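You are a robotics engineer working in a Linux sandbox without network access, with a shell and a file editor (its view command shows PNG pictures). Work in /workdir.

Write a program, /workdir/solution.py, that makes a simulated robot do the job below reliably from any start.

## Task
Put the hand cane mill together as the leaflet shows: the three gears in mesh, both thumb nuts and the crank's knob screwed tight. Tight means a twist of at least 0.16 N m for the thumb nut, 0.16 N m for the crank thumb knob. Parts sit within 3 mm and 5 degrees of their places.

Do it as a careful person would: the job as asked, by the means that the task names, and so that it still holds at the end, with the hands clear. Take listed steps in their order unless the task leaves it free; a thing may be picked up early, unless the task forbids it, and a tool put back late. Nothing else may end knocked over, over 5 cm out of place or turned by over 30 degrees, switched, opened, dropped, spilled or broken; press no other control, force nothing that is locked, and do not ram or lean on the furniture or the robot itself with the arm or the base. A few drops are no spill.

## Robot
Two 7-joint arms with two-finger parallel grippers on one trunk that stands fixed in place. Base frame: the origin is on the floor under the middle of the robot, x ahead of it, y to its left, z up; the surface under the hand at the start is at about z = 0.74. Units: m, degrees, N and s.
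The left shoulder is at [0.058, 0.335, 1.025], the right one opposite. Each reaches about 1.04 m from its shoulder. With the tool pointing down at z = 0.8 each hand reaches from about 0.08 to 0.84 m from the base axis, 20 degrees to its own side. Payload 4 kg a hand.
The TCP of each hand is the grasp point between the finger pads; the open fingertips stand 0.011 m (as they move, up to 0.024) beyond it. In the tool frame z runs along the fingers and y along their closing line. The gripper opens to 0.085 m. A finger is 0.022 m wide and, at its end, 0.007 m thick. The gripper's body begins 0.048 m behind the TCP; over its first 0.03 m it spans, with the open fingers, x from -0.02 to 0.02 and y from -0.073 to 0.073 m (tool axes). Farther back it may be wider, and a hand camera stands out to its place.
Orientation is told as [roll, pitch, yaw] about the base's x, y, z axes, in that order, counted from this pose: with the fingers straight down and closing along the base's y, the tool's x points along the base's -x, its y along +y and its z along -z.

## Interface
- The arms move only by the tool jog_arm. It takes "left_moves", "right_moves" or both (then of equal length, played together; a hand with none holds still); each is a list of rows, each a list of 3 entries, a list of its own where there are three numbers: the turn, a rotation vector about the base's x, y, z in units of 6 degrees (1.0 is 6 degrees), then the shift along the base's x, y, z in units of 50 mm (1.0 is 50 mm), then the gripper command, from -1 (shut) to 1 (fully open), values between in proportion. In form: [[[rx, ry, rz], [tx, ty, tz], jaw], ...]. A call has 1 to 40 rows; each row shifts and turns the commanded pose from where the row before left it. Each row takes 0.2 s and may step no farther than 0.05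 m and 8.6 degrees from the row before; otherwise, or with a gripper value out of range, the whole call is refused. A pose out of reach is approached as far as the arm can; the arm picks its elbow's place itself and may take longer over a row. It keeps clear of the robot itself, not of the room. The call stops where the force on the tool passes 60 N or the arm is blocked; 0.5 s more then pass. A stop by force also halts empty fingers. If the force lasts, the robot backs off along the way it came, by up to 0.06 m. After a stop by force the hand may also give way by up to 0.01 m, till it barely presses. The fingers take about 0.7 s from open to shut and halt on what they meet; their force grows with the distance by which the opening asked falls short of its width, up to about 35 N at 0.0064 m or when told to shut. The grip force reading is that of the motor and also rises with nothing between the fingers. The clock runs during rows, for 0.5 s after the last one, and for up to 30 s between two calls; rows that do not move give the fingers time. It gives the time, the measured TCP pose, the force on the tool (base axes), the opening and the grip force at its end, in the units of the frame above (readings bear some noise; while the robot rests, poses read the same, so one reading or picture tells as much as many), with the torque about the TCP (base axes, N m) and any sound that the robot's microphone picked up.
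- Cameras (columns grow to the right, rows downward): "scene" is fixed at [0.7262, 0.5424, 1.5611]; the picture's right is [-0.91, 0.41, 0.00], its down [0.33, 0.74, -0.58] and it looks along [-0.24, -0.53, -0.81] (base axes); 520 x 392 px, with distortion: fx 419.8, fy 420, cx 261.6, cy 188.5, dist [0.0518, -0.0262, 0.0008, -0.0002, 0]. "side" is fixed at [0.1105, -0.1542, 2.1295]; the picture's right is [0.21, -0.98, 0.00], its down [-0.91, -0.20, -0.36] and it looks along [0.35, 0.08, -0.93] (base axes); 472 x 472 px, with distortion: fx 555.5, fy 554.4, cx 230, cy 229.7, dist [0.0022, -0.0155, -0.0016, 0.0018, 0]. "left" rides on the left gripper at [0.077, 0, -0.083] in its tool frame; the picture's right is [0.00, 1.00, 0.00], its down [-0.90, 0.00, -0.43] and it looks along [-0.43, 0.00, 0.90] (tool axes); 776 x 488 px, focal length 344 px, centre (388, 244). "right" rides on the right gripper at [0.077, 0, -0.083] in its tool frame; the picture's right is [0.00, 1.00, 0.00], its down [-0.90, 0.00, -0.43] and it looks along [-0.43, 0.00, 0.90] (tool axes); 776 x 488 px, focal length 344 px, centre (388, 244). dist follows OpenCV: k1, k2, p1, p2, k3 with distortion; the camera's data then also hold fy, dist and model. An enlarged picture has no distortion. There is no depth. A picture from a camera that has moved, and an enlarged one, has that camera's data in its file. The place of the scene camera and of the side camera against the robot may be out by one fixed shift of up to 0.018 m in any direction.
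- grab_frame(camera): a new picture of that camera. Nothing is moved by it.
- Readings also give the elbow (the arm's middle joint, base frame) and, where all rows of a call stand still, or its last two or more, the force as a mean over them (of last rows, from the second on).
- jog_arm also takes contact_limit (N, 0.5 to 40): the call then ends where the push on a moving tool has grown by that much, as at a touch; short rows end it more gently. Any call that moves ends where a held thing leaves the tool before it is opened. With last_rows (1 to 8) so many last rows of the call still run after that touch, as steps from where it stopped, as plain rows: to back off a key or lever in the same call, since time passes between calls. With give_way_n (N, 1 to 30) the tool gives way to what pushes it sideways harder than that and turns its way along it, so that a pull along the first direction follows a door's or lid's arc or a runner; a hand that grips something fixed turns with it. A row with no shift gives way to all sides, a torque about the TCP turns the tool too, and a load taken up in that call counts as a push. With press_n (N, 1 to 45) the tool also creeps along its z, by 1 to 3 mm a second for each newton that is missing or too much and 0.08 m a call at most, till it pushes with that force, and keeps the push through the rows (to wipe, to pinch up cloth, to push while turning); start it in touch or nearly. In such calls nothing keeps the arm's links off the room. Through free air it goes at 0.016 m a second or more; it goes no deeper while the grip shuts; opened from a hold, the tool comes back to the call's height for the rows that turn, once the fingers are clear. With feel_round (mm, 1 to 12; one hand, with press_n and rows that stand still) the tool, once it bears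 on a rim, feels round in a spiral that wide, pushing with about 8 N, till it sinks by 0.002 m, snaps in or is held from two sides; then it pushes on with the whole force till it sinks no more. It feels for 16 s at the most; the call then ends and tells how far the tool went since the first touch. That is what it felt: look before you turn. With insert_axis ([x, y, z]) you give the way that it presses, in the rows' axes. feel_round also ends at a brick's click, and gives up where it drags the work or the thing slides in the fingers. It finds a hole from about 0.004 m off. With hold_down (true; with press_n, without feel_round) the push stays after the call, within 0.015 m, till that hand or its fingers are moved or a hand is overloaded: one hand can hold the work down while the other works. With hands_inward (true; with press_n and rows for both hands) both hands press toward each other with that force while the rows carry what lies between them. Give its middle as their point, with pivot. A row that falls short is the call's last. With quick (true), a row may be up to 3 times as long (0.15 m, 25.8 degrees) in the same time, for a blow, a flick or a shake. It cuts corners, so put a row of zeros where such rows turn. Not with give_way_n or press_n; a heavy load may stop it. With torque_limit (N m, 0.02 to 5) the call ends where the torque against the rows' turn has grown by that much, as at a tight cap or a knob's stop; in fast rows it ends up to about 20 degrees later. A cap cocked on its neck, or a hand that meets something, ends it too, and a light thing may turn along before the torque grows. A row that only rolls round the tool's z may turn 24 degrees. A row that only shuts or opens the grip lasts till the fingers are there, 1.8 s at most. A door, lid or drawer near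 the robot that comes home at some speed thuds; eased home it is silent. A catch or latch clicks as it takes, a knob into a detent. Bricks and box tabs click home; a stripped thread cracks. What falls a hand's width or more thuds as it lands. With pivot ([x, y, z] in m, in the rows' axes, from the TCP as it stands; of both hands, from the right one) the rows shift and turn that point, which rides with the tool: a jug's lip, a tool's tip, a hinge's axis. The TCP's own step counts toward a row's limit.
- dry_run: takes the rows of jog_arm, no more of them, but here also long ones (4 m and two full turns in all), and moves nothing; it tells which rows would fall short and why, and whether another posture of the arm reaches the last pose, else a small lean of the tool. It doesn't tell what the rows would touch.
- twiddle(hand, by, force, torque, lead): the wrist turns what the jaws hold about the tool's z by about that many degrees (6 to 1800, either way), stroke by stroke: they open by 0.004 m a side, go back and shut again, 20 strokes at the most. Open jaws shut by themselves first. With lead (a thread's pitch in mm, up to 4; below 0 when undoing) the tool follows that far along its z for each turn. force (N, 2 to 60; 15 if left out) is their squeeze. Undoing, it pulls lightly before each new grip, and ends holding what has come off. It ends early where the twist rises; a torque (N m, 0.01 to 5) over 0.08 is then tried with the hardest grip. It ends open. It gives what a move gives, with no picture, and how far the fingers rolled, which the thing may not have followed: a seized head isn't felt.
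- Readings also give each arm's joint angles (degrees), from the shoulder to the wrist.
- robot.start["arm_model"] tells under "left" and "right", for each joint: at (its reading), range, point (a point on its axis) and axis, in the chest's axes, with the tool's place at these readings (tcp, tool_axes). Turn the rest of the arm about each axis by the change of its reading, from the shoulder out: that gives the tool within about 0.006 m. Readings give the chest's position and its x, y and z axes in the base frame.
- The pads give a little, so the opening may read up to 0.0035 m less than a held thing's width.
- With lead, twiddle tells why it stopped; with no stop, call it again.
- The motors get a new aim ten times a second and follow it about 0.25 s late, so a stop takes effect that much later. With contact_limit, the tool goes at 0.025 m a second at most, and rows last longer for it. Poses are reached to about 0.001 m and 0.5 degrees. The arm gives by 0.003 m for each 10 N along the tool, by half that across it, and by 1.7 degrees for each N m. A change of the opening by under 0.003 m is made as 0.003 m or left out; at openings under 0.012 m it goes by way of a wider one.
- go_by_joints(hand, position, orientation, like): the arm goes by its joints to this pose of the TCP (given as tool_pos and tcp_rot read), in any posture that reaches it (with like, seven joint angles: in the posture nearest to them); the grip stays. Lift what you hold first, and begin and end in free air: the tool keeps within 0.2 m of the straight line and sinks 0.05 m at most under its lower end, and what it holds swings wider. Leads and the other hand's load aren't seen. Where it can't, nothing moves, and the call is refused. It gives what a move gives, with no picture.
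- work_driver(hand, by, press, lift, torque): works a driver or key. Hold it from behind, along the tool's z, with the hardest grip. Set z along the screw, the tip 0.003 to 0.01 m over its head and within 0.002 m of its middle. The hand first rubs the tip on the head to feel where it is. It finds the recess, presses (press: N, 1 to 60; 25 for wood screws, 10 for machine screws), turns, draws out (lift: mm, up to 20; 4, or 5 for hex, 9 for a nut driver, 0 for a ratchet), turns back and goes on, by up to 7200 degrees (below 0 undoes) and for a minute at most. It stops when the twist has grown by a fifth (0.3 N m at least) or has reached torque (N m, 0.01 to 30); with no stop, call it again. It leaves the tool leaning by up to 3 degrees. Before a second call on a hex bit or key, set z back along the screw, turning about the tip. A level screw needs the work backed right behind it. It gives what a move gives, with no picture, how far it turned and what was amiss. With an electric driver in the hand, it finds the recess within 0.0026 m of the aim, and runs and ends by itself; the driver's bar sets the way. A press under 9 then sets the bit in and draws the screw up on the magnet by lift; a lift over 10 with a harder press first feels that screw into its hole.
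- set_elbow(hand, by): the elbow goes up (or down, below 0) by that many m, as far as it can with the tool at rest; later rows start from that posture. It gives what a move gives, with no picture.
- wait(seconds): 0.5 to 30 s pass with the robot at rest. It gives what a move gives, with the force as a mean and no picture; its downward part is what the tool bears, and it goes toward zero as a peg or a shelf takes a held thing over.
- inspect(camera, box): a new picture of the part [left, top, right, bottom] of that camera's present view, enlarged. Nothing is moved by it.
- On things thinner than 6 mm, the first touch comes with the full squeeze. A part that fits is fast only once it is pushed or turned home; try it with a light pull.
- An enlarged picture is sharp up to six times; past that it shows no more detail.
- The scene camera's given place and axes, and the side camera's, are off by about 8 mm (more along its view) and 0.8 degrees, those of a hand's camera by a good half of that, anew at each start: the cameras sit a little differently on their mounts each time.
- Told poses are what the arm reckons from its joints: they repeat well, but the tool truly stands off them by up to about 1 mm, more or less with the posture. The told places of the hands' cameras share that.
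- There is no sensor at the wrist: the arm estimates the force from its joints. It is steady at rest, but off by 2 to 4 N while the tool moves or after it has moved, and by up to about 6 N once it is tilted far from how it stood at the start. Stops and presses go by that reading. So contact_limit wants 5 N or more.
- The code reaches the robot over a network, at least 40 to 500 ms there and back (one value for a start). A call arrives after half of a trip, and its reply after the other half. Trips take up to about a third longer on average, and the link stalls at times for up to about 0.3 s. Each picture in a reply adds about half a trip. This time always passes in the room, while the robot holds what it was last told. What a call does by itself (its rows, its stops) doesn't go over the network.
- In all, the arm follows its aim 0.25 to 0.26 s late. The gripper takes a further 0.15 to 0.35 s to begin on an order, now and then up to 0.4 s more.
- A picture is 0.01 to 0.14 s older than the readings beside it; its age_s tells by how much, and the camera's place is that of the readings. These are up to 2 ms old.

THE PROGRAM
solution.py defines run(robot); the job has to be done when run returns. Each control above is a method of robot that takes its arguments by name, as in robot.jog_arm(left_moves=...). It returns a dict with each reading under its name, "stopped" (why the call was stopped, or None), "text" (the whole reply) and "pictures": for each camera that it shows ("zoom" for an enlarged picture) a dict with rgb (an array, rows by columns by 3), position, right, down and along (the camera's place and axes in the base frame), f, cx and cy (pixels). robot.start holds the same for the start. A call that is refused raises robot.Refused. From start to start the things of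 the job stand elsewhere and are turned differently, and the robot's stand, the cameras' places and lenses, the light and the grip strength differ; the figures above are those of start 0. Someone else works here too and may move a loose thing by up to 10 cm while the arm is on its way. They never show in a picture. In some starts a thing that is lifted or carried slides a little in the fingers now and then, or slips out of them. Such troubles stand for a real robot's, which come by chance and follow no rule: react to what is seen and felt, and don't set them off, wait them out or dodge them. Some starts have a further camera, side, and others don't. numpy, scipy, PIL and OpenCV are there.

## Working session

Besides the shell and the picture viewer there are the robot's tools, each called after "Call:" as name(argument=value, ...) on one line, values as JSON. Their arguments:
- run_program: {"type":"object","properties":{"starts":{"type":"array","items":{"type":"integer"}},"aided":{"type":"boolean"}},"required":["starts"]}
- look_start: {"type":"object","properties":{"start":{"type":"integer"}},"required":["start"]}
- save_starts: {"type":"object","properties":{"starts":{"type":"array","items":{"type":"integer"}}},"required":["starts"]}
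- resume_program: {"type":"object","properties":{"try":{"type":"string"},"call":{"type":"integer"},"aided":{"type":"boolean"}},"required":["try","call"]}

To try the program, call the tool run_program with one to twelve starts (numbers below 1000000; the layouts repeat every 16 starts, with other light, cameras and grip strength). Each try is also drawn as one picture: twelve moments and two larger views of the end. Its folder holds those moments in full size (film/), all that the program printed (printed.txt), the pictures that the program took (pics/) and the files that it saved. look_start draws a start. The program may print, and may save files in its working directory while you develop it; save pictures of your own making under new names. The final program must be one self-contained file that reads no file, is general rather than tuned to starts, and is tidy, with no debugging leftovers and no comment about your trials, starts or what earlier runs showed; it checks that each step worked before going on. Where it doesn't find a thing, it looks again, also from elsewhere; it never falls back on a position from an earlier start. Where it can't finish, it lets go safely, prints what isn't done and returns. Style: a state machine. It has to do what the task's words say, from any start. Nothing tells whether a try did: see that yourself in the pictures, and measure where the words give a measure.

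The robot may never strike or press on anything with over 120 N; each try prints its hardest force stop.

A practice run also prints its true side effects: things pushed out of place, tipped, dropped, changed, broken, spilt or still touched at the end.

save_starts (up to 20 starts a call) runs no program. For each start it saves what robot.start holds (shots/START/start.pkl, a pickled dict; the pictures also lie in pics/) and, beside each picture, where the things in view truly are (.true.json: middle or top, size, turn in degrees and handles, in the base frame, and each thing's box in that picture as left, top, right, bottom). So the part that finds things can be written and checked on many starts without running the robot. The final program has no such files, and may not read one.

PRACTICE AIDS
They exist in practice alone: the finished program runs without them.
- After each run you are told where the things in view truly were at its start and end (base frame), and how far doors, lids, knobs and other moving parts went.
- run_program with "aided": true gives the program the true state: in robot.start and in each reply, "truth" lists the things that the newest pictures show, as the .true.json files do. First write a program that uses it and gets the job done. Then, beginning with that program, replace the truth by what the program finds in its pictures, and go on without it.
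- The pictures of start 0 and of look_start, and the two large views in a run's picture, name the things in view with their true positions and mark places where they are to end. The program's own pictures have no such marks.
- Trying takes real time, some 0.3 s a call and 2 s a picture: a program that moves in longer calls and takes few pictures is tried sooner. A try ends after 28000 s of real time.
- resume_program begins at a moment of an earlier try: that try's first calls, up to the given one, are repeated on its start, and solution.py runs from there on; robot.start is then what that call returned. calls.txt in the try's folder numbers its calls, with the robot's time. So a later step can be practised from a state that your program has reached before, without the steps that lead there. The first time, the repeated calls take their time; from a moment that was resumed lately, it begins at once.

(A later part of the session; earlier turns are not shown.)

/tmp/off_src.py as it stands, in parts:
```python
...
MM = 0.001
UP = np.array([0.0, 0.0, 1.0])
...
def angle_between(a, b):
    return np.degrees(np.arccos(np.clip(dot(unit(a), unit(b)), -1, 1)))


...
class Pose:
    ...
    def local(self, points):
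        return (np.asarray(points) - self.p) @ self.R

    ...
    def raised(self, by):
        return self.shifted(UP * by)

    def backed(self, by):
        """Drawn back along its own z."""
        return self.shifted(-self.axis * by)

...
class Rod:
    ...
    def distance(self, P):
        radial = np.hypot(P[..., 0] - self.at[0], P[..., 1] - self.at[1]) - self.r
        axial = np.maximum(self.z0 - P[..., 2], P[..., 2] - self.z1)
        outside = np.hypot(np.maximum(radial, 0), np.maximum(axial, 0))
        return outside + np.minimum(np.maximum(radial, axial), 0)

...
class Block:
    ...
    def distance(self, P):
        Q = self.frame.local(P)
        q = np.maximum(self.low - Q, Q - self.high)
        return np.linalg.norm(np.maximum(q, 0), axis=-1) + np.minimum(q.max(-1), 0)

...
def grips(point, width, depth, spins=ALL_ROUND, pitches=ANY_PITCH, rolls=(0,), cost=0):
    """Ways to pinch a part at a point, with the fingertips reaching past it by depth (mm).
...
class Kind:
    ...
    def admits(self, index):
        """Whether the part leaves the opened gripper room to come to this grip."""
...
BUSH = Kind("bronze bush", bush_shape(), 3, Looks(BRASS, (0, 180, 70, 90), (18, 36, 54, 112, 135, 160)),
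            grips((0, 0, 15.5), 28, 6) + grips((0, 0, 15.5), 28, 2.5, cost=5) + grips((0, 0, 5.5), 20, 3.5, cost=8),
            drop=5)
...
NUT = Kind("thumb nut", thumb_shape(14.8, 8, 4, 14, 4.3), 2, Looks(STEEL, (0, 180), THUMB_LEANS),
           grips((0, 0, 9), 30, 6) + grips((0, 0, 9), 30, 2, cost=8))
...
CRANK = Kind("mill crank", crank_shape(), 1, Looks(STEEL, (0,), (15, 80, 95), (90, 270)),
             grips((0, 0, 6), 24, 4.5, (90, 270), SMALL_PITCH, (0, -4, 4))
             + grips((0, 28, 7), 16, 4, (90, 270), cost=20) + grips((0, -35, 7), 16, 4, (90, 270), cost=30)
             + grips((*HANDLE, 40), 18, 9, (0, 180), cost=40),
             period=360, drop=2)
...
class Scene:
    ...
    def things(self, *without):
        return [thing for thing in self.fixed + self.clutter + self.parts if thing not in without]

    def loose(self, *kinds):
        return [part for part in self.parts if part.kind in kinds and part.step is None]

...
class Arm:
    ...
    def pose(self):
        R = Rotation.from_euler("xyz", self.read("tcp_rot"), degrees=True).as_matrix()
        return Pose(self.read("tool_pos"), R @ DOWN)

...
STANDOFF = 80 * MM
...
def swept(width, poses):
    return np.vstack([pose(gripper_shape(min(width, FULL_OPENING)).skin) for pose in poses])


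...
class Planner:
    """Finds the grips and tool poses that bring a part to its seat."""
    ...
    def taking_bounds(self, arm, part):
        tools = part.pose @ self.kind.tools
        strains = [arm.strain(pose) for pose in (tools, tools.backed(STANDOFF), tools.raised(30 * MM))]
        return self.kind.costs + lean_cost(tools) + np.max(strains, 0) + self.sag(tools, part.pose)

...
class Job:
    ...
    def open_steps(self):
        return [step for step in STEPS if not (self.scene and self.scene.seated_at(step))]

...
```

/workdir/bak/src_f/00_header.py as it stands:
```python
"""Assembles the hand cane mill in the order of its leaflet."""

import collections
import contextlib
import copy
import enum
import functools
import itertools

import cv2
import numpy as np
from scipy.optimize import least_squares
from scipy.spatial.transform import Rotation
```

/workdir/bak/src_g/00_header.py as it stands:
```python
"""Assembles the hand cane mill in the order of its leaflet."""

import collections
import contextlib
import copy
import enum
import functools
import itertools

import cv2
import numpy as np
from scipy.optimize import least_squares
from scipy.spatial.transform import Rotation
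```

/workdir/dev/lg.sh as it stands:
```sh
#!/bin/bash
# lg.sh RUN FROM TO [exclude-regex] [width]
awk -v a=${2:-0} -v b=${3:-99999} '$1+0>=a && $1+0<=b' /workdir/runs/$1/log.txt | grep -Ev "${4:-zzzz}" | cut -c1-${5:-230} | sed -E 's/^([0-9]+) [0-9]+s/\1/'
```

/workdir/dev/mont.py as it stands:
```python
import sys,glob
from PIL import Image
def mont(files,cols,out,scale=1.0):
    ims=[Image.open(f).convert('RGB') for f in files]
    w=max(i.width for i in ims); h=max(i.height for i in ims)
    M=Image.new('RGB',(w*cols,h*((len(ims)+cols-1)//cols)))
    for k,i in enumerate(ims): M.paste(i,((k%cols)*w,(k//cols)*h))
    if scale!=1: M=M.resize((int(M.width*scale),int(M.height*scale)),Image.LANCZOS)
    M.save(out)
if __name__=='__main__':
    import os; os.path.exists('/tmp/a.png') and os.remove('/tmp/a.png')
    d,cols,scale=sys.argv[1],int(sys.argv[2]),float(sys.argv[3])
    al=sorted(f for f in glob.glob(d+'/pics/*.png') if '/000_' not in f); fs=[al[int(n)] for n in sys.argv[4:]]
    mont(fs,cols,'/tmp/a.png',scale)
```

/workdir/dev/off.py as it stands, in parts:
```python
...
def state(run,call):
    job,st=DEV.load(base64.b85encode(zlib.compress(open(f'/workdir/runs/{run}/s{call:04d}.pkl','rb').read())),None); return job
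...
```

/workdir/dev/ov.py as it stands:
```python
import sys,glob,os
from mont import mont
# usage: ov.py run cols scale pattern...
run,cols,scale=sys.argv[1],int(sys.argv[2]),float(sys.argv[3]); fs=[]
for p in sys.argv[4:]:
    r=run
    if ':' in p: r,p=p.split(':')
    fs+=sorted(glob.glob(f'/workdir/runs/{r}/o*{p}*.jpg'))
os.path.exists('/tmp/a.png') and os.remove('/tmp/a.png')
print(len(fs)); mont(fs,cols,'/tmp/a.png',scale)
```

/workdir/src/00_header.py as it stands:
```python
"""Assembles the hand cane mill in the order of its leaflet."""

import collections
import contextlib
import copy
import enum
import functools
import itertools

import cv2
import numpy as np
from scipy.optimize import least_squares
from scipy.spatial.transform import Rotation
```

```bash
cd /workdir; dev/lg.sh 025_start171 690 9999 'parked|held same' 200 | head -70
```

```text
691 == INSERT mill bridge cpu 460
693 down left 7.97 xy [0.30 0.03] force [-0.70 -1.70 -2.40]
694    text jog_arm right joints allow a turn about the tool's z of: [290.0, -130.0] | the right tool went since the first touch: [-0.0013, -0.0013, -0.008] | stopped in row 5 (right hand): it s
695 down left 3.08 xy [-0.76 -1.14] force [-0.70 -1.10 -2.70]
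695 == RELEASE mill bridge cpu 460
697 == CHECK mill bridge cpu 460
698 sitting 0.69 368 [-0.45 -0.08 0.26] yaw 0.10 higher 0.69 [-0.46 -0.09 0.43]
698 == CHOOSE  cpu 460
698 plan thumb nut right cost 1.16 width 30 40 lean 0.14 at [530.58 0.45 755.00] tilt 0.14
698 == EXAMINE thumb nut cpu 460
707    identify t 0.74 199 t0 | t 0.74 199 t0 | t 0.74 198 t0 | t 0.74 198 t0 | t 0.44 115 t178 | t 0.29 42 t180 | t 0.22 8 t33
707 examined thumb nut 0.74 [0.96 0.35 -0.00] tilt 0.16
707 plan thumb nut right cost 1.32 width 30 40 lean 0.16 at [531.53 0.81 755.00] tilt 0.16
707 == TAKE thumb nut cpu 462
711 refit 0.80 [-0.44 -0.57 -0.03] [-0.12 -0.00 -1.45]
714 shut 30.00 [31.80] [0.68 -0.18 0.12] [-0.10 0.70 0.50]
716 == CARRY thumb nut cpu 462
716 placing 1.96 0.00
717 DROP thumb nut CARRY at [626.07 -257.99 933.57] base [627.67 -180.41 769.59]
719 TROUBLE the right arm was stopped: the held thing left the tool
719 == RECOVER thumb nut cpu 462
723 == CHECK thumb nut cpu 462
724 sitting 0.15 170 [-0.32 -0.53 0.40] yaw 89.99 higher 0.16 [0.22 -0.16 2.93]
731 sitting 0.09 351 [-0.23 0.03 1.43] yaw 89.23 higher 0.17 [-1.17 0.66 18.24]
731 TROUBLE the thumb nut is not in its place
731 == RECOVER thumb nut cpu 463
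733 == SEEK thumb nut cpu 463
745   search thumb nut lying [0.70 0.35 0.26 0.00 0.00 0.00 0.00 0.00] cpu 465
745 found thumb nut 0.70 [610.67 -250.61 856.67] tilt 179.90
745 == CHOOSE  cpu 465
745 plan thumb nut left cost 300.12 width 30 40 lean 0.14 at [463.57 -90.51 755.02] tilt 0.14
745 == EXAMINE thumb nut cpu 467
756    identify t 0.80 221 t0 | t 0.80 221 t0 | t 0.78 213 t0 | t 0.77 207 t0 | t 0.47 130 t180 | t 0.25 20 t15 | t 0.20 -1 t27
756 examined thumb nut 0.80 [0.47 0.16 -0.05] tilt 0.05
756 plan thumb nut left cost 300.06 width 30 40 lean 0.05 at [464.05 -90.35 754.97] tilt 0.05
756 == TAKE thumb nut cpu 470
760 refit 0.75 [-0.12 0.52 -0.04] [0.04 0.03 1.32]
763 shut 30.00 [31.70] [0.56 -0.14 -0.02] [1.50 4.50 -1.60]
765 == CARRY thumb nut cpu 470
765 placing inf 0
765 == PASS thumb nut cpu 470
765 == SET_DOWN thumb nut cpu 470
770 == CHOOSE  cpu 470
770 plan thumb nut left cost 300.13 width 30 40 lean 0.20 at [417.56 -180.48 746.84] tilt 0.20
770 == EXAMINE thumb nut cpu 472
779    identify t 0.74 201 t0 | t 0.72 195 t0 | t 0.72 193 t0 | t 0.70 189 t0 | t 0.65 167 t0 | t 0.44 118 t180 | t 0.22 7 t25
779 examined thumb nut 0.74 [-0.11 -0.27 0.14] tilt 0.08
779 plan thumb nut left cost 300.14 width 30 40 lean 0.08 at [417.44 -180.75 746.99] tilt 0.08
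779 == TAKE thumb nut cpu 475
783 refit 0.76 [-0.01 0.22 -0.00] [0.02 0.11 1.04]
786 shut 30.00 [32.40] [-0.26 -0.41 -0.16] [-1.60 1.70 0.30]
788 == CARRY thumb nut cpu 475
788 placing inf 0
788 == PASS thumb nut cpu 475
788 == SET_DOWN thumb nut cpu 475
793 == CHOOSE  cpu 475
793 plan thumb nut left cost 300.14 width 30 40 lean 0.22 at [417.74 -180.34 746.76] tilt 0.22
793 == EXAMINE thumb nut cpu 477
802    identify t 0.75 204 t0 | t 0.74 203 t0 | t 0.74 203 t0 | t 0.74 202 t0 | t 0.74 201 t0 | t 0.45 123 t179 | t 0.23 11 t26
802 examined thumb nut 0.75 [0.28 -0.32 0.71] tilt 0.19
802 plan thumb nut left cost 300.25 width 30 40 lean 0.19 at [418.02 -180.66 747.47] tilt 0.19
802 == TAKE thumb nut cpu 480
806 refit 0.73 [-0.29 -0.05 -0.03] [-0.03 0.00 2.10]
809 shut 30.00 [31.70] [-0.22 -0.47 -0.21] [1.00 1.60 -1.90]
811 == CARRY thumb nut cpu 480
811 placing inf 0
811 == PASS thumb nut cpu 480
811 == SET_DOWN thumb nut cpu 480
815 == CHOOSE  cpu 480
815 plan thumb nut left cost 300.13 width 30 40 lean 0.21 at [417.64 -180.38 746.83] tilt 0.21
```

```bash
cd /workdir; dev/lg.sh 025_start164 260 400 'parked|held same|squares' 200 | head -70
```

```text
260 refit 0.65 [0.22 0.45 -0.42] [0.22 -0.15 -0.02]
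263 shut 14.00 [31.90] [-0.05 -0.06 -0.23] [0.20 -1.20 -1.80]
265 == CARRY short roller cpu 135
265 placing 4.89 0.00
266 DROP short roller CARRY at [611.99 -206.65 927.27] base [627.55 -180.52 769.10]
268 TROUBLE the right arm was stopped: the held thing left the tool
268 == RECOVER short roller cpu 135
272 == CHECK short roller cpu 135
273 sitting 0.03 432 [-0.03 0.06 -0.02] yaw 91.72 higher 0.05 [0.29 0.11 11.87]
280 sitting 0.06 1103 [-0.10 0.15 0.25] yaw 87.12 higher 0.06 [0.58 0.03 2.08]
280 TROUBLE the short roller is not in its place
280 == RECOVER short roller cpu 137
282 == SEEK short roller cpu 137
293   search short roller lying [0.54 0.52 0.52 0.26 0.22 0.16 0.12 0.11] cpu 140
293 found short roller 0.54 [650.52 -220.89 793.51] tilt 95.92
293 == CHOOSE  cpu 141
293 plan short roller left cost 26.47 width 10 20 lean 14.87 at [789.96 206.67 794.51] tilt 0.14
293 == EXAMINE short roller cpu 141
304    identify s 0.61 440 t0 | s 0.61 438 t0 | s 0.58 423 t0 | l 0.53 373 t0 | l 0.53 371 t0 | l 0.50 346 t0 | l 0.11 -84 t90
304 examined short roller 0.61 [0.07 1.27 0.33] tilt 0.14
304 plan short roller left cost 26.62 width 10 20 lean 14.87 at [790.02 207.94 794.84] tilt 0.14
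304 == TAKE short roller cpu 145
308 refit 0.66 [-0.00 -0.08 -0.58] [-0.08 -0.03 -3.18]
311 shut 9.70 [32.00] [-0.27 0.24 -0.88] [-1.80 2.50 -0.30]
313 == CARRY short roller cpu 145
313 placing 15.39 0.00
316 == AIM short roller cpu 145
317 mill 0.43 [1.02 1.55 -0.32]
319 == INSERT short roller cpu 146
321    stopped jog_arm stopped in row 5 (left hand): the arm was blocked; the commanded pose is now the measured one
321 TROUBLE the left arm was stopped: stopped in row 5 (left hand): the arm was blocked; the commanded pose is now the measured one
321 == RECOVER short roller cpu 146
324 == CARRY short roller cpu 146
324 placing 14.79 0.00
327 TROUBLE the short roller has shifted in the fingers
327 == RECOVER short roller cpu 146
330 == CARRY short roller cpu 146
330 placing 18.03 0.00
333 TROUBLE the short roller has shifted in the fingers
333 == RECOVER short roller cpu 146
336 == CARRY short roller cpu 146
336 placing 9.50 0.00
339 == AIM short roller cpu 146
340 mill 0.44 [0.97 0.70 1.08]
342 == INSERT short roller cpu 147
344    stopped jog_arm stopped in row 5 (left hand): the arm was blocked; the commanded pose is now the measured one
344 TROUBLE the left arm was stopped: stopped in row 5 (left hand): the arm was blocked; the commanded pose is now the measured one
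344 == RECOVER short roller cpu 147
347 == SET_DOWN short roller cpu 147
352 == CHOOSE  cpu 147
352 plan short roller right cost 14.05 width 14 24 lean 9.81 at [327.31 -271.71 793.86] tilt 0.19
352 == EXAMINE short roller cpu 147
363    identify s 0.69 536 t0 | s 0.68 522 t0 | l 0.59 457 t0 | l 0.57 438 t0 | l 0.54 401 t0 | s 0.24 48 t4 | s 0.13 -72 t90
363 examined short roller 0.69 [-2.54 3.28 1.28] tilt 0.18
363 plan short roller right cost 14.25 width 14 24 lean 10.16 at [324.77 -268.43 795.14] tilt 0.18
363 == TAKE short roller cpu 151
367 refit 0.68 [-0.14 -0.18 -0.12] [-0.10 -0.04 -1.21]
370 shut 14.00 [32.10] [0.15 -0.11 -0.29] [-1.50 0.30 0.30]
372 == CARRY short roller cpu 151
372 placing 5.22 0.00
375 == AIM short roller cpu 151
376 mill 0.49 [1.09 0.59 -0.15]
378 TROUBLE the short roller has shifted in the fingers
378 == RECOVER short roller cpu 151
381 == CARRY short roller cpu 151
381 placing 4.13 0.00
384 == AIM short roller cpu 151
385 mill 0.48 [1.13 0.87 0.29]
387 TROUBLE the short roller has shifted in the fingers
387 == RECOVER short roller cpu 152
```

```bash
cd /workdir; dev/lg.sh 025_start175 584 680 'parked|held same|squares' 200 | head -40; echo; dev/lg.sh 025_start170 457 560 'parked|held same|squares' 200 | head -30; ls runs/025_start175/ | grep -E "o06[0-4]"; ls runs/025_start170 | grep -E "^(o|survey)04[6-9]"
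```

```text
584 DROP thumb nut CARRY at [674.21 -159.94 931.79] base [678.16 -79.55 769.90]
585    SOUND heard thud
586 TROUBLE the right arm was stopped: the held thing left the tool
586 == RECOVER thumb nut cpu 197
590 == CHECK thumb nut cpu 197
591 sitting 0.12 173 [-0.32 0.10 -0.10] yaw 119.90 higher 0.15 [0.15 0.40 2.55]
598 sitting 0.08 351 [-0.23 -0.61 1.94] yaw 119.79 higher 0.11 [-0.23 -0.06 2.99]
598 TROUBLE the thumb nut is not in its place
598 == RECOVER thumb nut cpu 198
600 == SEEK thumb nut cpu 198
612   search thumb nut lying [0.63 0.43 0.43 0.20 0.03 0.03 0.00 0.00] cpu 199
612 found thumb nut 0.63 [632.08 -151.31 777.28] tilt 179.95
612 == CHOOSE  cpu 199
612 plan thumb nut right cost 37.32 width 30 40 lean 4.03 at [625.22 133.75 754.83] tilt 0.06
612 == EXAMINE thumb nut cpu 200
621    identify t 0.82 233 t0 | t 0.82 232 t0 | t 0.82 232 t0 | t 0.82 231 t0 | t 0.50 149 t180 | t 0.38 61 t24 | t 0.29 32 t31
621 examined thumb nut 0.82 [-0.01 0.20 0.64] tilt 0.02
621 plan thumb nut right cost 37.85 width 30 40 lean 3.98 at [625.21 133.95 755.47] tilt 0.02
621 == TAKE thumb nut cpu 201
625 refit 0.85 [0.25 -0.20 -0.02] [-0.02 0.08 1.05]
628 shut 30.00 [31.70] [-0.15 -0.70 0.56] [2.00 0.40 1.50]
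630 == CARRY thumb nut cpu 201
630 placing 21.53 0.00
633 == AIM thumb nut cpu 202
634 mill 0.60 [0.96 0.09 -0.08]
636 == INSERT thumb nut cpu 202
640 down left 7.75 xy [-0.52 0.16] force [0.70 0.80 2.40]
640 == SCREW thumb nut cpu 202
641    text twiddle fingers rolled: 120.0 | strokes: 2
644 anew 0.32 30.00 [-0.35 0.54 7.51] [1.30 0.10 1.60]
645    text twiddle fingers rolled: 790.0 | strokes: 5
648 anew 0.14 30.00 [-0.30 0.40 5.51] [2.10 1.70 -0.60]
649    text twiddle fingers rolled: 720.0 | strokes: 5
652 anew 0.22 30.00 [-0.88 0.17 3.11] [1.30 1.90 1.40]
653    text twiddle fingers rolled: 641.0 | strokes: 6 | stopped: the twist at the wrist rose to the torque asked for
659    text twiddle fingers rolled: 1.0 | strokes: 2 | stopped: the twist at the wrist rose to the torque asked for
659 == RELEASE thumb nut cpu 202
661 == CHECK thumb nut cpu 202
662 sitting 0.86 172 [-0.51 0.25 0.39] yaw 120.58 higher 0.87 [0.03 -0.34 2.29]
662 == CHOOSE  cpu 203

457 DROP bronze bush CARRY at [664.15 -50.66 907.48] base [677.79 -130.09 769.46]
458    SOUND heard thud
459 TROUBLE the right arm was stopped: the held thing left the tool
459 == RECOVER bronze bush cpu 165
463 == SEEK bronze bush cpu 165
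474   search bronze bush lying [0.58 0.38 0.35 0.32 0.24 0.21 0.20 0.00] cpu 166
474 found bronze bush 0.58 [686.20 -6.49 759.90] tilt 69.94
474 == CHOOSE  cpu 167
474 TROUBLE no grip is found for the bronze bush
474 == RECOVER bronze bush cpu 178
476 == SEEK bronze bush cpu 178
487   search bronze bush lying [0.47 0.37 0.29 0.22 0.16 0.14 0.00 0.00] cpu 180
487 found bronze bush 0.47 [686.34 -6.57 759.99] tilt 69.96
487 == CHOOSE  cpu 180
487 TROUBLE no grip is found for the bronze bush
487 == RECOVER bronze bush cpu 188
489 == SEEK bronze bush cpu 188
500   search bronze bush lying [0.33 0.31 0.31 0.29 0.18 0.16 0.15 0.00] cpu 189
500   search bronze bush leaning [0.33 0.31 0.31 0.31 0.29 0.27 0.18 0.17 0.16 0.16] cpu 191
500   search bronze bush tumbled [0.33 0.32 0.31 0.31 0.31 0.31 0.29 0.28 0.27 0.27] cpu 193
500 found bronze bush 0.33 [659.86 -160.98 779.45] tilt 179.97
500 == CHOOSE  cpu 193
500 plan bronze bush right cost 101.10 width 20 30 lean 0.03 at [659.86 -160.98 779.45] tilt 179.97
500 == EXAMINE bronze bush cpu 201
509    identify b 0.28 40 t180 | b 0.28 39 t180 | b 0.15 -23 t159 | b 0.15 -23 t159 | b 0.13 -30 t157 | b 0.13 -30 t157 | b 0.13 -36 t8
509 examined bronze bush 0.28 [-0.24 0.40 0.24] tilt 179.88
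509 TROUBLE the bronze bush is not where it was
509 == RECOVER bronze bush cpu 202
511 == SEEK bronze bush cpu 202
523   search bronze bush lying [0.35 0.34 0.28 0.15 0.14 0.13 0.12 0.00] cpu 204
o0621_exam0.jpg
o0621_exam1.jpg
o0625_take.jpg
o0630_hold.jpg
o0633_hold.jpg
o0634_mill.jpg
o0636_hold.jpg
survey0474.pkl
survey0487.pkl
```

```bash
cd /workdir; cat src/20_shapes.py src/22_gripper.py
```

```text
# ---------------------------------------------------------------- the mill's parts (sizes in mm)

HOLES = ((-18, -31), (-18, 31), (18, 0))
STUDS = ((0, -82), (0, 82))
SLOT = at_mm(31, 50, 0, -40.9)
HANDLE, COUNTERWEIGHT = (0, -72.3), (0, 57.4)
THREAD_PITCH = 1.25
BUSH_HEIGHT = 19.5


def base_shape():
    s = Shape(1.5)
    s.solids += [Block((-68, 68), (-104, 104), (-22, 0)), Block((-90, -68), (-12, 12), (-22, 0)),
                 Block((-19.6, 19.6), (-6.45, 6.45), (0, 10), SLOT)]
    s.spacing = 3
    s.rectangle((-68.2, 68.2), (-104.1, 104.1), 0.4)
    s.spacing = 1.2
    for at in HOLES:
        s.ring(10.3, 0, at)
    for at in STUDS:
        s.rod(4, 0, 97, at, rings=())
        s.ring(3, 98, at)
    s.rectangle((-19.6, 19.6), (-6.45, 6.45), 10, SLOT)
    s.rectangle((-16.35, 16.35), (-3.28, 3.28), 10, SLOT)
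    return s


def guide_shape():
    s = Shape(1.0)
    s.block((-16, 16), (-3, 3), (0, 62))
    s.spacing = 0.2
    for x, z in itertools.product((-16, 16), (0, 62)):
        s.line((x, -2.5, z), (x, 2.5, z))
    s.spacing = 1.0
    s.voids.append(Block((-10.5, 10.5), (-3.1, 3.1), (21.3, 46.3)))
    for y in (-3, 3):
        for x in (-10.5, 10.5):
            s.line((x, y, 25), (x, y, 42.5))
        for z in (21.3, 46.3):
            s.line((-6.5, y, z), (6.5, y, z))
    return s


def bush_shape():
    s = Shape(1.0)
    s.rod(14, 11.5, BUSH_HEIGHT)
    s.rod(10, 1, 11.5, rings=(0,))
    s.solids.append(Rod(9, 0, 1))
    s.bore(7.37, 0, 18.5)
    s.bore(8.36, 18.5, BUSH_HEIGHT, rings=(1,))
    return s


def roller_shape(square_top, tip_top=None):
    s = Shape(1.2)
    s.rod(7, 2, 16, rings=(0,))
    s.ring(5.6, 0)
    s.solids += [Rod(5.6, 0, 2), Rod(20.8, 16, 76), Rod(22, 18.9, 19.1), Rod(22, 72.9, 73.1)]
    for z in (16, 76):
        s.ring(21, z)
    s.spacing = 3
    for z in range(19, 76, 6):
        s.ring(22, z, sparse=1.5)
    s.wall(21.5, 16, 76)
    s.spacing = 1.2
    s.rod(7, 76, 90)
    s.block((-4.9, 4.9), (-4.9, 4.9), (90, square_top - 2))
    s.solids.append(Block((-3.4, 3.4), (-3.4, 3.4), (square_top - 2, square_top)))
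    s.rectangle((-3.4, 3.4), (-3.4, 3.4), square_top)
    if tip_top:
        s.rod(2.9, square_top, tip_top, rings=())
    return s


def square_shape(top, tip_top=None):
    """The square end of a roller's shaft."""
    s = Shape(0.6)
    s.block((-4.9, 4.9), (-4.9, 4.9), (90, top - 2))
    s.rectangle((-3.4, 3.4), (-3.4, 3.4), top)
    if tip_top:
        s.rod(2.9, top, tip_top, rings=())
    return s


def sleeve_shape():
    s = Shape(1.0)
    s.rod(9, 0, 70)
    s.bore(4.55, 0, 70)
    return s


def bridge_shape():
    s = Shape(2.0)
    s.block((-29, 29), (-98, 98), (0, 10))
    s.spacing = 1.2
    for at in HOLES:
        s.bore(7.7, 0, 10, at)
    for at in STUDS:
        s.bore(4.7, 0, 10, at)
    return s


def thumb_shape(radius, collar_radius, collar_top, top, bore):
    s = Shape(1.0)
    s.rod(radius, collar_top, top)
    s.rod(collar_radius, 0, collar_top, rings=(0,))
    s.bore(bore, 0, top)
    return s


def gear_shape():
    s = Shape(1.0)
    s.rod(11, 10, 22)
    s.solids.append(Rod(19, 0, 10))
    s.voids.append(Block((-5.3, 5.3), (-5.3, 5.3), (-0.05, 22.05)))
    profile = np.array([(18.8, -2.7), (23.7, -2.27), (27, -0.93), (27, 0.93), (23.7, 2.27), (18.8, 2.7)])
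    for yaw in range(0, 180, 30):
        s.solids.append(Block((-26.5, 26.5), (-1.6, 1.6), (0, 10), at_mm(yaw=yaw)))
    for z in (0, 10):
        tooth = np.column_stack([profile, np.full(len(profile), z)])
        s.loop(np.vstack([tooth @ turn_z(yaw).T for yaw in range(0, 360, 30)]))
    for z in (0, 22):
        s.rectangle((-5.3, 5.3), (-5.3, 5.3), z)
    return s


def gear_bore_shape():
    s = Shape(0.6)
    s.solids.append(Rod(11, 0, 22))
    for z in (0, 22):
        s.rectangle((-5.3, 5.3), (-5.3, 5.3), z)
    return s


def crank_shape():
    s = Shape(1.2)
    s.rod(12, 0, 12)
    s.rectangle((-5.27, 5.27), (-5.27, 5.27), 12)
    s.voids.append(Block((-5.27, 5.27), (-5.27, 5.27), (-0.05, 12.05)))
    s.solids.append(Block((-8, 8), (-81, 57), (4, 10.7)))
    for x, z in itertools.product((-8, 8), (4, 10.7)):
        s.line((x, -81, z), (x, -10, z))
        s.line((x, 10, z), (x, 43, z))
    s.rod(9, 14, 53, HANDLE, rings=())
    s.solids.append(Rod(7, 10, 56, HANDLE))
    s.ring(7, 56, HANDLE)
    s.rod(15.5, 6, 21.3, COUNTERWEIGHT)
    s.solids.append(Rod(11, 21.3, 26.4, COUNTERWEIGHT))
    s.ring(11, 26.4, COUNTERWEIGHT)
    return s


def board_shape():
    s = Shape(5.0)
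    s.block((-170.3, 149.2), (-399.5, 399.5), (-30, -22))
    return s


def fixtures_shape():
    """What the work board carries beside the base: stands, pegs, a holder and rails."""
    s = Shape(1.5)
    for y in (180, 265, 350):
        s.rod(16, -22, -5.5, (90, y))
        s.bore(7.6, -22, -5.5, (90, y), rings=(1,))
    for y in (290, 350):
        s.rod(4, -22, -8, (-10, y))
    s.block((-18, -2), (180, 220), (-22, -8))
    for y in (-205, -325):
        s.block((55, 125), (y - 4, y + 4), (-22, -14))
    return s


def box_shape(x, y, z):
    s = Shape()
    s.solids.append(Block(x, y, z))
    return s


def leaflet_shape(*sides):
    """The leaflet on its stand, with the edges of its lower corners on the given sides."""
    s = Shape(3.0)
    lean = Pose((0, 0, 4 * MM), turn((0, 1, 0), -60))
    for side in sides:
        corner, *ends = lean(np.array([(0, 210, 0), (0, 90, 0), (130, 210, 0)]) * [1, side, 1] * MM) / MM
        for end in ends:
            s.line(corner, end)
    s.solids += [Block((0, 297), (-210, 210), (-4, 0), lean), Block((60, 200), (-209, 209), (0, 100))]
    return s


BASE = base_shape()
BOARD = board_shape()
FIXTURES = fixtures_shape()
TABLE = box_shape((-500, 600), (-1000, 1000), (-80, -30))
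LEAFLET, LEAFLET_CORNERS = leaflet_shape(-1, 1), (leaflet_shape(-1), leaflet_shape(1))
BACKGROUND = Shape()
BACKGROUND.solids.append(Block((0, 330), (-240, 240), (-200, 0), at_mm(162, 0, -26) @ Pose(R=turn((0, 1, 0), -60))))


# ---------------------------------------------------------------- the gripper (sizes in mm)

DOWN = np.diag([-1.0, 1.0, -1.0])
FULL_OPENING = 85


def tip_reach(width):
    """How far the fingertips stand beyond the TCP at this opening."""
    return np.sqrt(57.15 ** 2 - (width / 2 - 5.5) ** 2) - 32.6


@functools.lru_cache(maxsize=None)
def fingers_shape(width):
    s, tip, half = Shape(), tip_reach(width), width / 2
    for side in (-1, 1):
        def across(inner, outer):
            return side * inner, side * outer
        s.solids += [Block((-11, 11), across(half, half + 7.5), (tip - 37.5, tip)),
                     Block((-9, 9), across(half + 7.5, half + 13.5), (tip - 37.5, tip - 6)),
                     Block((-18, 18), across(half + 4, half + 32), (tip - 52, tip - 34)),
                     Block((-20, 20), across(half, half / 2 + 51), (tip - 70, tip - 52))]
    return s


@functools.lru_cache(maxsize=None)
def gripper_shape(width):
    s = Shape()
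    body = [Block((-22, 22), (-73, 73), (-112, -50)), Rod(47, -355, -72),
            Block((30, 97), (-24, 24), (-140, -76)), Block((-57, -28), (-19, 19), (-120, -78)),
            Block((35, 82), (-47, 47), (-162, -136))]
    fingers = fingers_shape(width).solids
    s.solids = fingers + body
    s.skin = np.vstack([solid.skin((4 if k % 4 < 2 else 7) * MM) for k, solid in enumerate(fingers)]
                       + [solid.skin(14 * MM) for solid in body])
    return s


def turning_hand_shape():
    """The room that a hand sweeps while it turns the knob, from the knob's seat."""
    s = Shape()
    s.solids = [Rod(37, 6, 45), Rod(57, 40, 65), Rod(76, 58, 200), Rod(100, 104, 200)]
    return s


TURNING_HAND = turning_hand_shape()


def pad_faces_shape(width):
    """The light sides of the two pads, which the hand's own camera sees."""
    s, tip = Shape(1.0), tip_reach(width)
    for side in (-1, 1):
        inner, outer = side * (width / 2 + 1.2), side * (width / 2 + 6.6)
        s.spacing = 1.0
        for y in (inner, outer):
            s.line((11, y, tip - 36.5), (11, y, tip - 8))
        s.spacing = 0.2
        s.line((11, inner + side * 0.7, tip - 37.5), (11, outer - side * 0.7, tip - 37.5))
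        s.solids.append(Block((-11, 10), (inner, outer), (tip - 37, tip - 1)))
    return s
```

```bash
cd /workdir/dev; cat > t57.py <<'EOF'
from off import *
import collections
def diag(run,call,kind,which=None):
    job=state(run,call); scene=job.scene; step=job.open_steps()[0]
    part=min(scene.loose(kind),key=lambda p:np.linalg.norm(p.middle-scene.base.p)) if which is None else scene.loose(kind)[which]
    print(run,call,kind.name,'at',scene.base.local(part.middle)*1000,'axis',part.pose.axis)
    pl=Planner(scene,step)
    for arm in job.arms:
        b=pl.taking_bounds(arm,part); ks=[k for k in np.argsort(b) if np.isfinite(b[k])]; ok=[k for k in ks if kind.admits(int(k))]
        res=[]
        for k in ok:
            g=kind.grips[k]; tool=part.pose@g.tool; P=np.vstack([swept(int(g.width+5),[tool.backed(d*STANDOFF) for d in (0,.2,.5,1)]),swept(g.width,[tool.raised(h*MM) for h in (0,15,35)])])
            T=scene.things(part); d=[t.distance(P)/MM for t in T]; i=int(np.argmin(d)); nm=getattr(T[i],'kind',None); 
            P0=swept(int(g.width+5),[tool.backed(d*STANDOFF) for d in (0,.2,.5,1)]); d0=min(t.distance(P0)/MM for t in T)
            res.append((d[i],d0,nm.name if nm else ['table','board','base','fix','c','c','c'][i],g.width,round(float(angle_between(tool.axis,-UP))),round(b[k])))
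        res.sort(key=lambda r:-r[0]); print(' ',arm.name,len(ks),len(ok),[(round(r[0],1),round(r[1],1),*r[2:]) for r in res[:5]]); res.sort(key=lambda r:-r[1]); print('      no lift',[(round(r[0],1),round(r[1],1),*r[2:]) for r in res[:4]])
    return job,part
if __name__=='__main__':
    diag('025_start175',662,NUT); diag('025_start170',474,BUSH); diag('025_start160',953,CRANK); diag('025_start171',745,NUT)
EOF
python3 t57.py; cd ..; dev/lg.sh 025_start162 415 625 'parked|held same|squares|search|identify' 190 | head -90
```

```text
025_start175 662 thumb nut at [-46.122 -71.74    7.379] axis [ 0.     0.001 -1.   ]
  left 112 112 [(np.float64(0.6), np.float64(1.0), 'base', 30, 15, 17), (np.float64(0.6), np.float64(1.0), 'base', 30, 15, 29), (np.float64(-0.7), np.float64(1.0), 'mill bridge', 30, 15, 36), (np.float64(-0.7), np.float64(1.0), 'mill bridge', 30, 15, 31), (np.float64(-1.9), np.float64(-1.5), 'base', 30, 30, 26)]
      no lift [(np.float64(-0.7), np.float64(1.0), 'mill bridge', 30, 15, 36), (np.float64(-0.7), np.float64(1.0), 'mill bridge', 30, 15, 31), (np.float64(0.6), np.float64(1.0), 'base', 30, 15, 17), (np.float64(0.6), np.float64(1.0), 'base', 30, 15, 29)]
  right 246 246 [(np.float64(0.6), np.float64(1.0), 'base', 30, 15, 19), (np.float64(0.6), np.float64(1.0), 'base', 30, 15, 39), (np.float64(-0.7), np.float64(1.0), 'mill bridge', 30, 15, 21), (np.float64(-1.9), np.float64(-1.5), 'base', 30, 30, 45), (np.float64(-1.9), np.float64(-1.5), 'base', 30, 30, 46)]
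      no lift [(np.float64(-0.7), np.float64(1.0), 'mill bridge', 30, 15, 21), (np.float64(0.6), np.float64(1.0), 'base', 30, 15, 19), (np.float64(0.6), np.float64(1.0), 'base', 30, 15, 39), (np.float64(-4.1), np.float64(-1.4), 'mill bridge', 30, 15, 20)]
417 == CARRY long roller cpu 246
417 placing 0.52 0.00
418 DROP long roller CARRY at [646.38 -180.08 963.78] base [628.38 -180.09 769.50]
419    SOUND heard thud
420 TROUBLE the right arm was stopped: the held thing left the tool
420 == RECOVER long roller cpu 246
424 == CHECK long roller cpu 246
425 sitting 0.06 528 [0.28 0.12 -0.28] yaw 46.66 higher 0.08 [-0.29 -0.30 15.17]
432 sitting 0.10 1174 [-0.38 0.24 -0.30] yaw 45.21 higher 0.11 [-0.48 0.09 6.03]
432 TROUBLE the long roller is not in its place
432 == RECOVER long roller cpu 248
434 == SEEK long roller cpu 248
445 found long roller 0.42 [676.53 -227.75 791.71] tilt 95.69
445 == CHOOSE  cpu 315
445 plan long roller right cost 88.47 width 60 70 lean 6.58 at [676.53 -227.75 791.71] tilt 95.69
445 == EXAMINE long roller cpu 325
454 examined long roller 0.46 [0.15 -0.43 0.58] tilt 95.34
454 plan long roller right cost 93.77 width 60 70 lean 10.54 at [676.69 -228.18 792.28] tilt 95.34
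454 == TAKE long roller cpu 351
458 refit 0.44 [0.09 0.09 0.26] [-0.89 7.91 0.68]
461 shut 60.00 [31.60] [0.35 0.27 0.49] [0.60 -1.00 0.50]
463 == CARRY long roller cpu 351
463 placing inf 0
463 == PASS long roller cpu 351
463 meeting 27.21 10 [479.12 -64.48 827.83] [-0.00 0.97 -0.26] [0.32 -0.06 -0.94]
471 refit 0.54 [0.86 -0.89 2.67] [-0.46 -2.71 -7.66]
474 shut 0.00 [25.70] [0.39 0.33 0.26] [-0.10 -0.10 0.60]
474 TROUBLE the long roller is not between the fingers
474 == RECOVER long roller cpu 352
479 == CARRY long roller cpu 352
479 placing inf 0
479 == PASS long roller cpu 352
479 meeting 29.19 10 [479.30 -51.30 833.38] [-0.00 1.00 -0.00] [0.19 -0.32 -0.93]
488 refit 0.62 [1.56 -1.42 2.13] [-0.62 -0.97 -5.08]
491 shut 0.00 [26.10] [-0.35 -0.20 -0.11] [0.90 -0.60 -0.60]
491 TROUBLE the long roller is not between the fingers
491 == RECOVER long roller cpu 353
496 == CARRY long roller cpu 353
496 placing inf 0
496 == PASS long roller cpu 353
496 meeting 30.18 10 [432.11 -75.08 830.93] [0.00 0.87 -0.50] [-0.06 -0.74 -0.67]
505 refit 0.44 [-0.83 -0.44 0.74] [-0.12 -0.09 -0.52]
508 shut 0.00 [25.50] [-0.55 -0.60 -0.03] [0.50 0.30 -0.50]
508 TROUBLE the long roller is not between the fingers
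508 == RECOVER long roller cpu 354
513 == CARRY long roller cpu 354
513 placing inf 0
513 == PASS long roller cpu 354
513 meeting 30.66 10 [479.37 -51.37 833.41] [0.00 1.00 -0.00] [0.33 0.19 -0.93]
522 refit 0.56 [0.41 -0.84 5.79] [-0.19 -0.30 7.80]
525 shut 0.00 [25.80] [0.10 0.19 -0.15] [0.30 -0.10 0.10]
525 TROUBLE the long roller is not between the fingers
525 == RECOVER long roller cpu 354
530 == SET_DOWN long roller cpu 354
538 == CHOOSE  cpu 354
538 plan long roller left cost 62.16 width 44 54 lean 0.20 at [358.01 30.71 761.78] tilt 90.03
538 == EXAMINE long roller cpu 368
549 examined long roller 0.55 [-8.67 -14.56 0.29] tilt 89.88
549 plan long roller left cost 63.25 width 44 54 lean 11.91 at [349.34 16.15 762.07] tilt 89.88
549 == TAKE long roller cpu 389
553 refit 0.53 [-0.14 0.42 -0.31] [0.01 0.03 0.02]
556 shut 43.50 [31.60] [-0.18 -0.27 -0.36] [0.30 -1.40 1.60]
558 == CARRY long roller cpu 389
558 placing inf 0
558 == PASS long roller cpu 389
558 meeting 4.83 14 [454.96 61.24 843.36] [-0.00 -0.71 -0.71] [-0.50 0.62 -0.61]
565 refit 0.45 [1.64 -0.04 0.23] [-2.07 2.31 -3.42]
568 shut 14.10 [31.70] [0.36 -0.16 -0.06] [0.50 -0.30 2.50]
573 == CARRY long roller cpu 392
573 placing 0.88 0.00
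576 == AIM long roller cpu 392
577 mill 0.42 [0.34 0.18 -0.18]
579 == INSERT long roller cpu 392
581    stopped jog_arm stopped in row 4 (right hand): the force on the tool passed its limit at 63 N (the readings are from after the stop); the commanded pose is now the measured one
581 TROUBLE the right arm was stopped: stopped in row 4 (right hand): the force on the tool passed its limit at 63 N (the readings are from after the stop); the commanded pose is now t
581 == RECOVER long roller cpu 392
584 == CARRY long roller cpu 392
584 placing 1.11 0.00
587 == AIM long roller cpu 393
588 mill 0.44 [0.08 0.96 0.22]
590 TROUBLE the long roller has shifted in the fingers
590 == RECOVER long roller cpu 393
593 == CARRY long roller cpu 393
593 placing 0.57 0.00
596 == AIM long roller cpu 393
597 mill 0.42 [0.16 0.57 0.47]
599 == INSERT long roller cpu 394
601    stopped jog_arm stopped in row 4 (right hand): the force on the tool passed its limit at 64 N (the readings are from after the stop); the commanded pose is now the measured one
601 TROUBLE the right arm was stopped: stopped in row 4 (right hand): the force on the tool passed its limit at 64 N (the readings are from after the stop); the commanded pose is now t
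601 == RECOVER long roller cpu 394Traceback (most recent call last):
  File "/workdir/dev/t57.py", line 19, in <module>
    diag('025_start175',662,NUT); diag('025_start170',474,BUSH); diag('025_start160',953,CRANK); diag('025_start171',745,NUT)
                                  ~~~~^^^^^^^^^^^^^^^^^^^^^^^^^
  File "/workdir/dev/t57.py", line 5, in diag
    part=min(scene.loose(kind),key=lambda p:np.linalg.norm(p.middle-scene.base.p)) if which is None else scene.loose(kind)[which]
         ~~~^^^^^^^^^^^^^^^^^^^^^^^^^^^^^^^^^^^^^^^^^^^^^^^^^^^^^^^^^^^^^^^^^^^^^^
ValueError: min() iterable argument is empty
```

```bash
cd /workdir/dev; python3 ov.py 025_start162 4 0.5 'o0454*' 'o0458*' 'o0463*' 'o0471*' 'o0488*' 'o0549*' 'o0577*' 'o0579*' 'o0590*' 'o0599*'; dev=1; ../dev/lg.sh 025_start162 434 460 'parked|held same' 220
```

```text
0
434 == SEEK long roller cpu 248
445   search long roller lying [0.41 0.33 0.33 0.28 0.26 0.12 0.12 0.00] cpu 252
445   search long roller leaning [0.42 0.41 0.33 0.33 0.32 0.28 0.27 0.26 0.22 0.19] cpu 265
445   search long roller tumbled [0.42 0.42 0.41 0.33 0.33 0.33 0.33 0.33 0.32 0.28] cpu 314
445 found long roller 0.42 [676.53 -227.75 791.71] tilt 95.69
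445 == CHOOSE  cpu 315
445 plan long roller right cost 88.47 width 60 70 lean 6.58 at [676.53 -227.75 791.71] tilt 95.69
445 == EXAMINE long roller cpu 325
454    identify s 0.46 245 t95 | s 0.46 245 t95 | s 0.46 243 t95 | s 0.46 243 t95 | s 0.46 243 t95 | s 0.46 242 t95 | l 0.42 223 t95
454    squares long roller [0.06 0.06 0.06 0.07 0.07 0.07 0.04 0.05 0.05]
454    squares short roller [0.08 0.08 0.08 0.08 0.08 0.08 0.05 0.06 0.06]
454 examined long roller 0.46 [0.15 -0.43 0.58] tilt 95.34
454 plan long roller right cost 93.77 width 60 70 lean 10.54 at [676.69 -228.18 792.28] tilt 95.34
454 == TAKE long roller cpu 351
458 refit 0.44 [0.09 0.09 0.26] [-0.89 7.91 0.68]Traceback (most recent call last):
  File "/workdir/dev/ov.py", line 10, in <module>
    print(len(fs)); mont(fs,cols,'/tmp/a.png',scale)
                    ~~~~^^^^^^^^^^^^^^^^^^^^^^^^^^^^
  File "/workdir/dev/mont.py", line 5, in mont
    w=max(i.width for i in ims); h=max(i.height for i in ims)
ValueError: max() iterable argument is empty
```

View /tmp/a.png

```text
The path /tmp/a.png does not exist. Please provide a valid path.
```

```bash
cd /workdir/dev; cat ov.py; python3 ov.py 025_start162 3 0.6 '0454*' '0458*' '0463*' '0471*' '0488*' '0549*' '0577*' '0590*' 
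```

```text
import sys,glob,os
from mont import mont
# usage: ov.py run cols scale pattern...
run,cols,scale=sys.argv[1],int(sys.argv[2]),float(sys.argv[3]); fs=[]
for p in sys.argv[4:]:
    r=run
    if ':' in p: r,p=p.split(':')
    fs+=sorted(glob.glob(f'/workdir/runs/{r}/o*{p}*.jpg'))
os.path.exists('/tmp/a.png') and os.remove('/tmp/a.png')
print(len(fs)); mont(fs,cols,'/tmp/a.png',scale)
10
```

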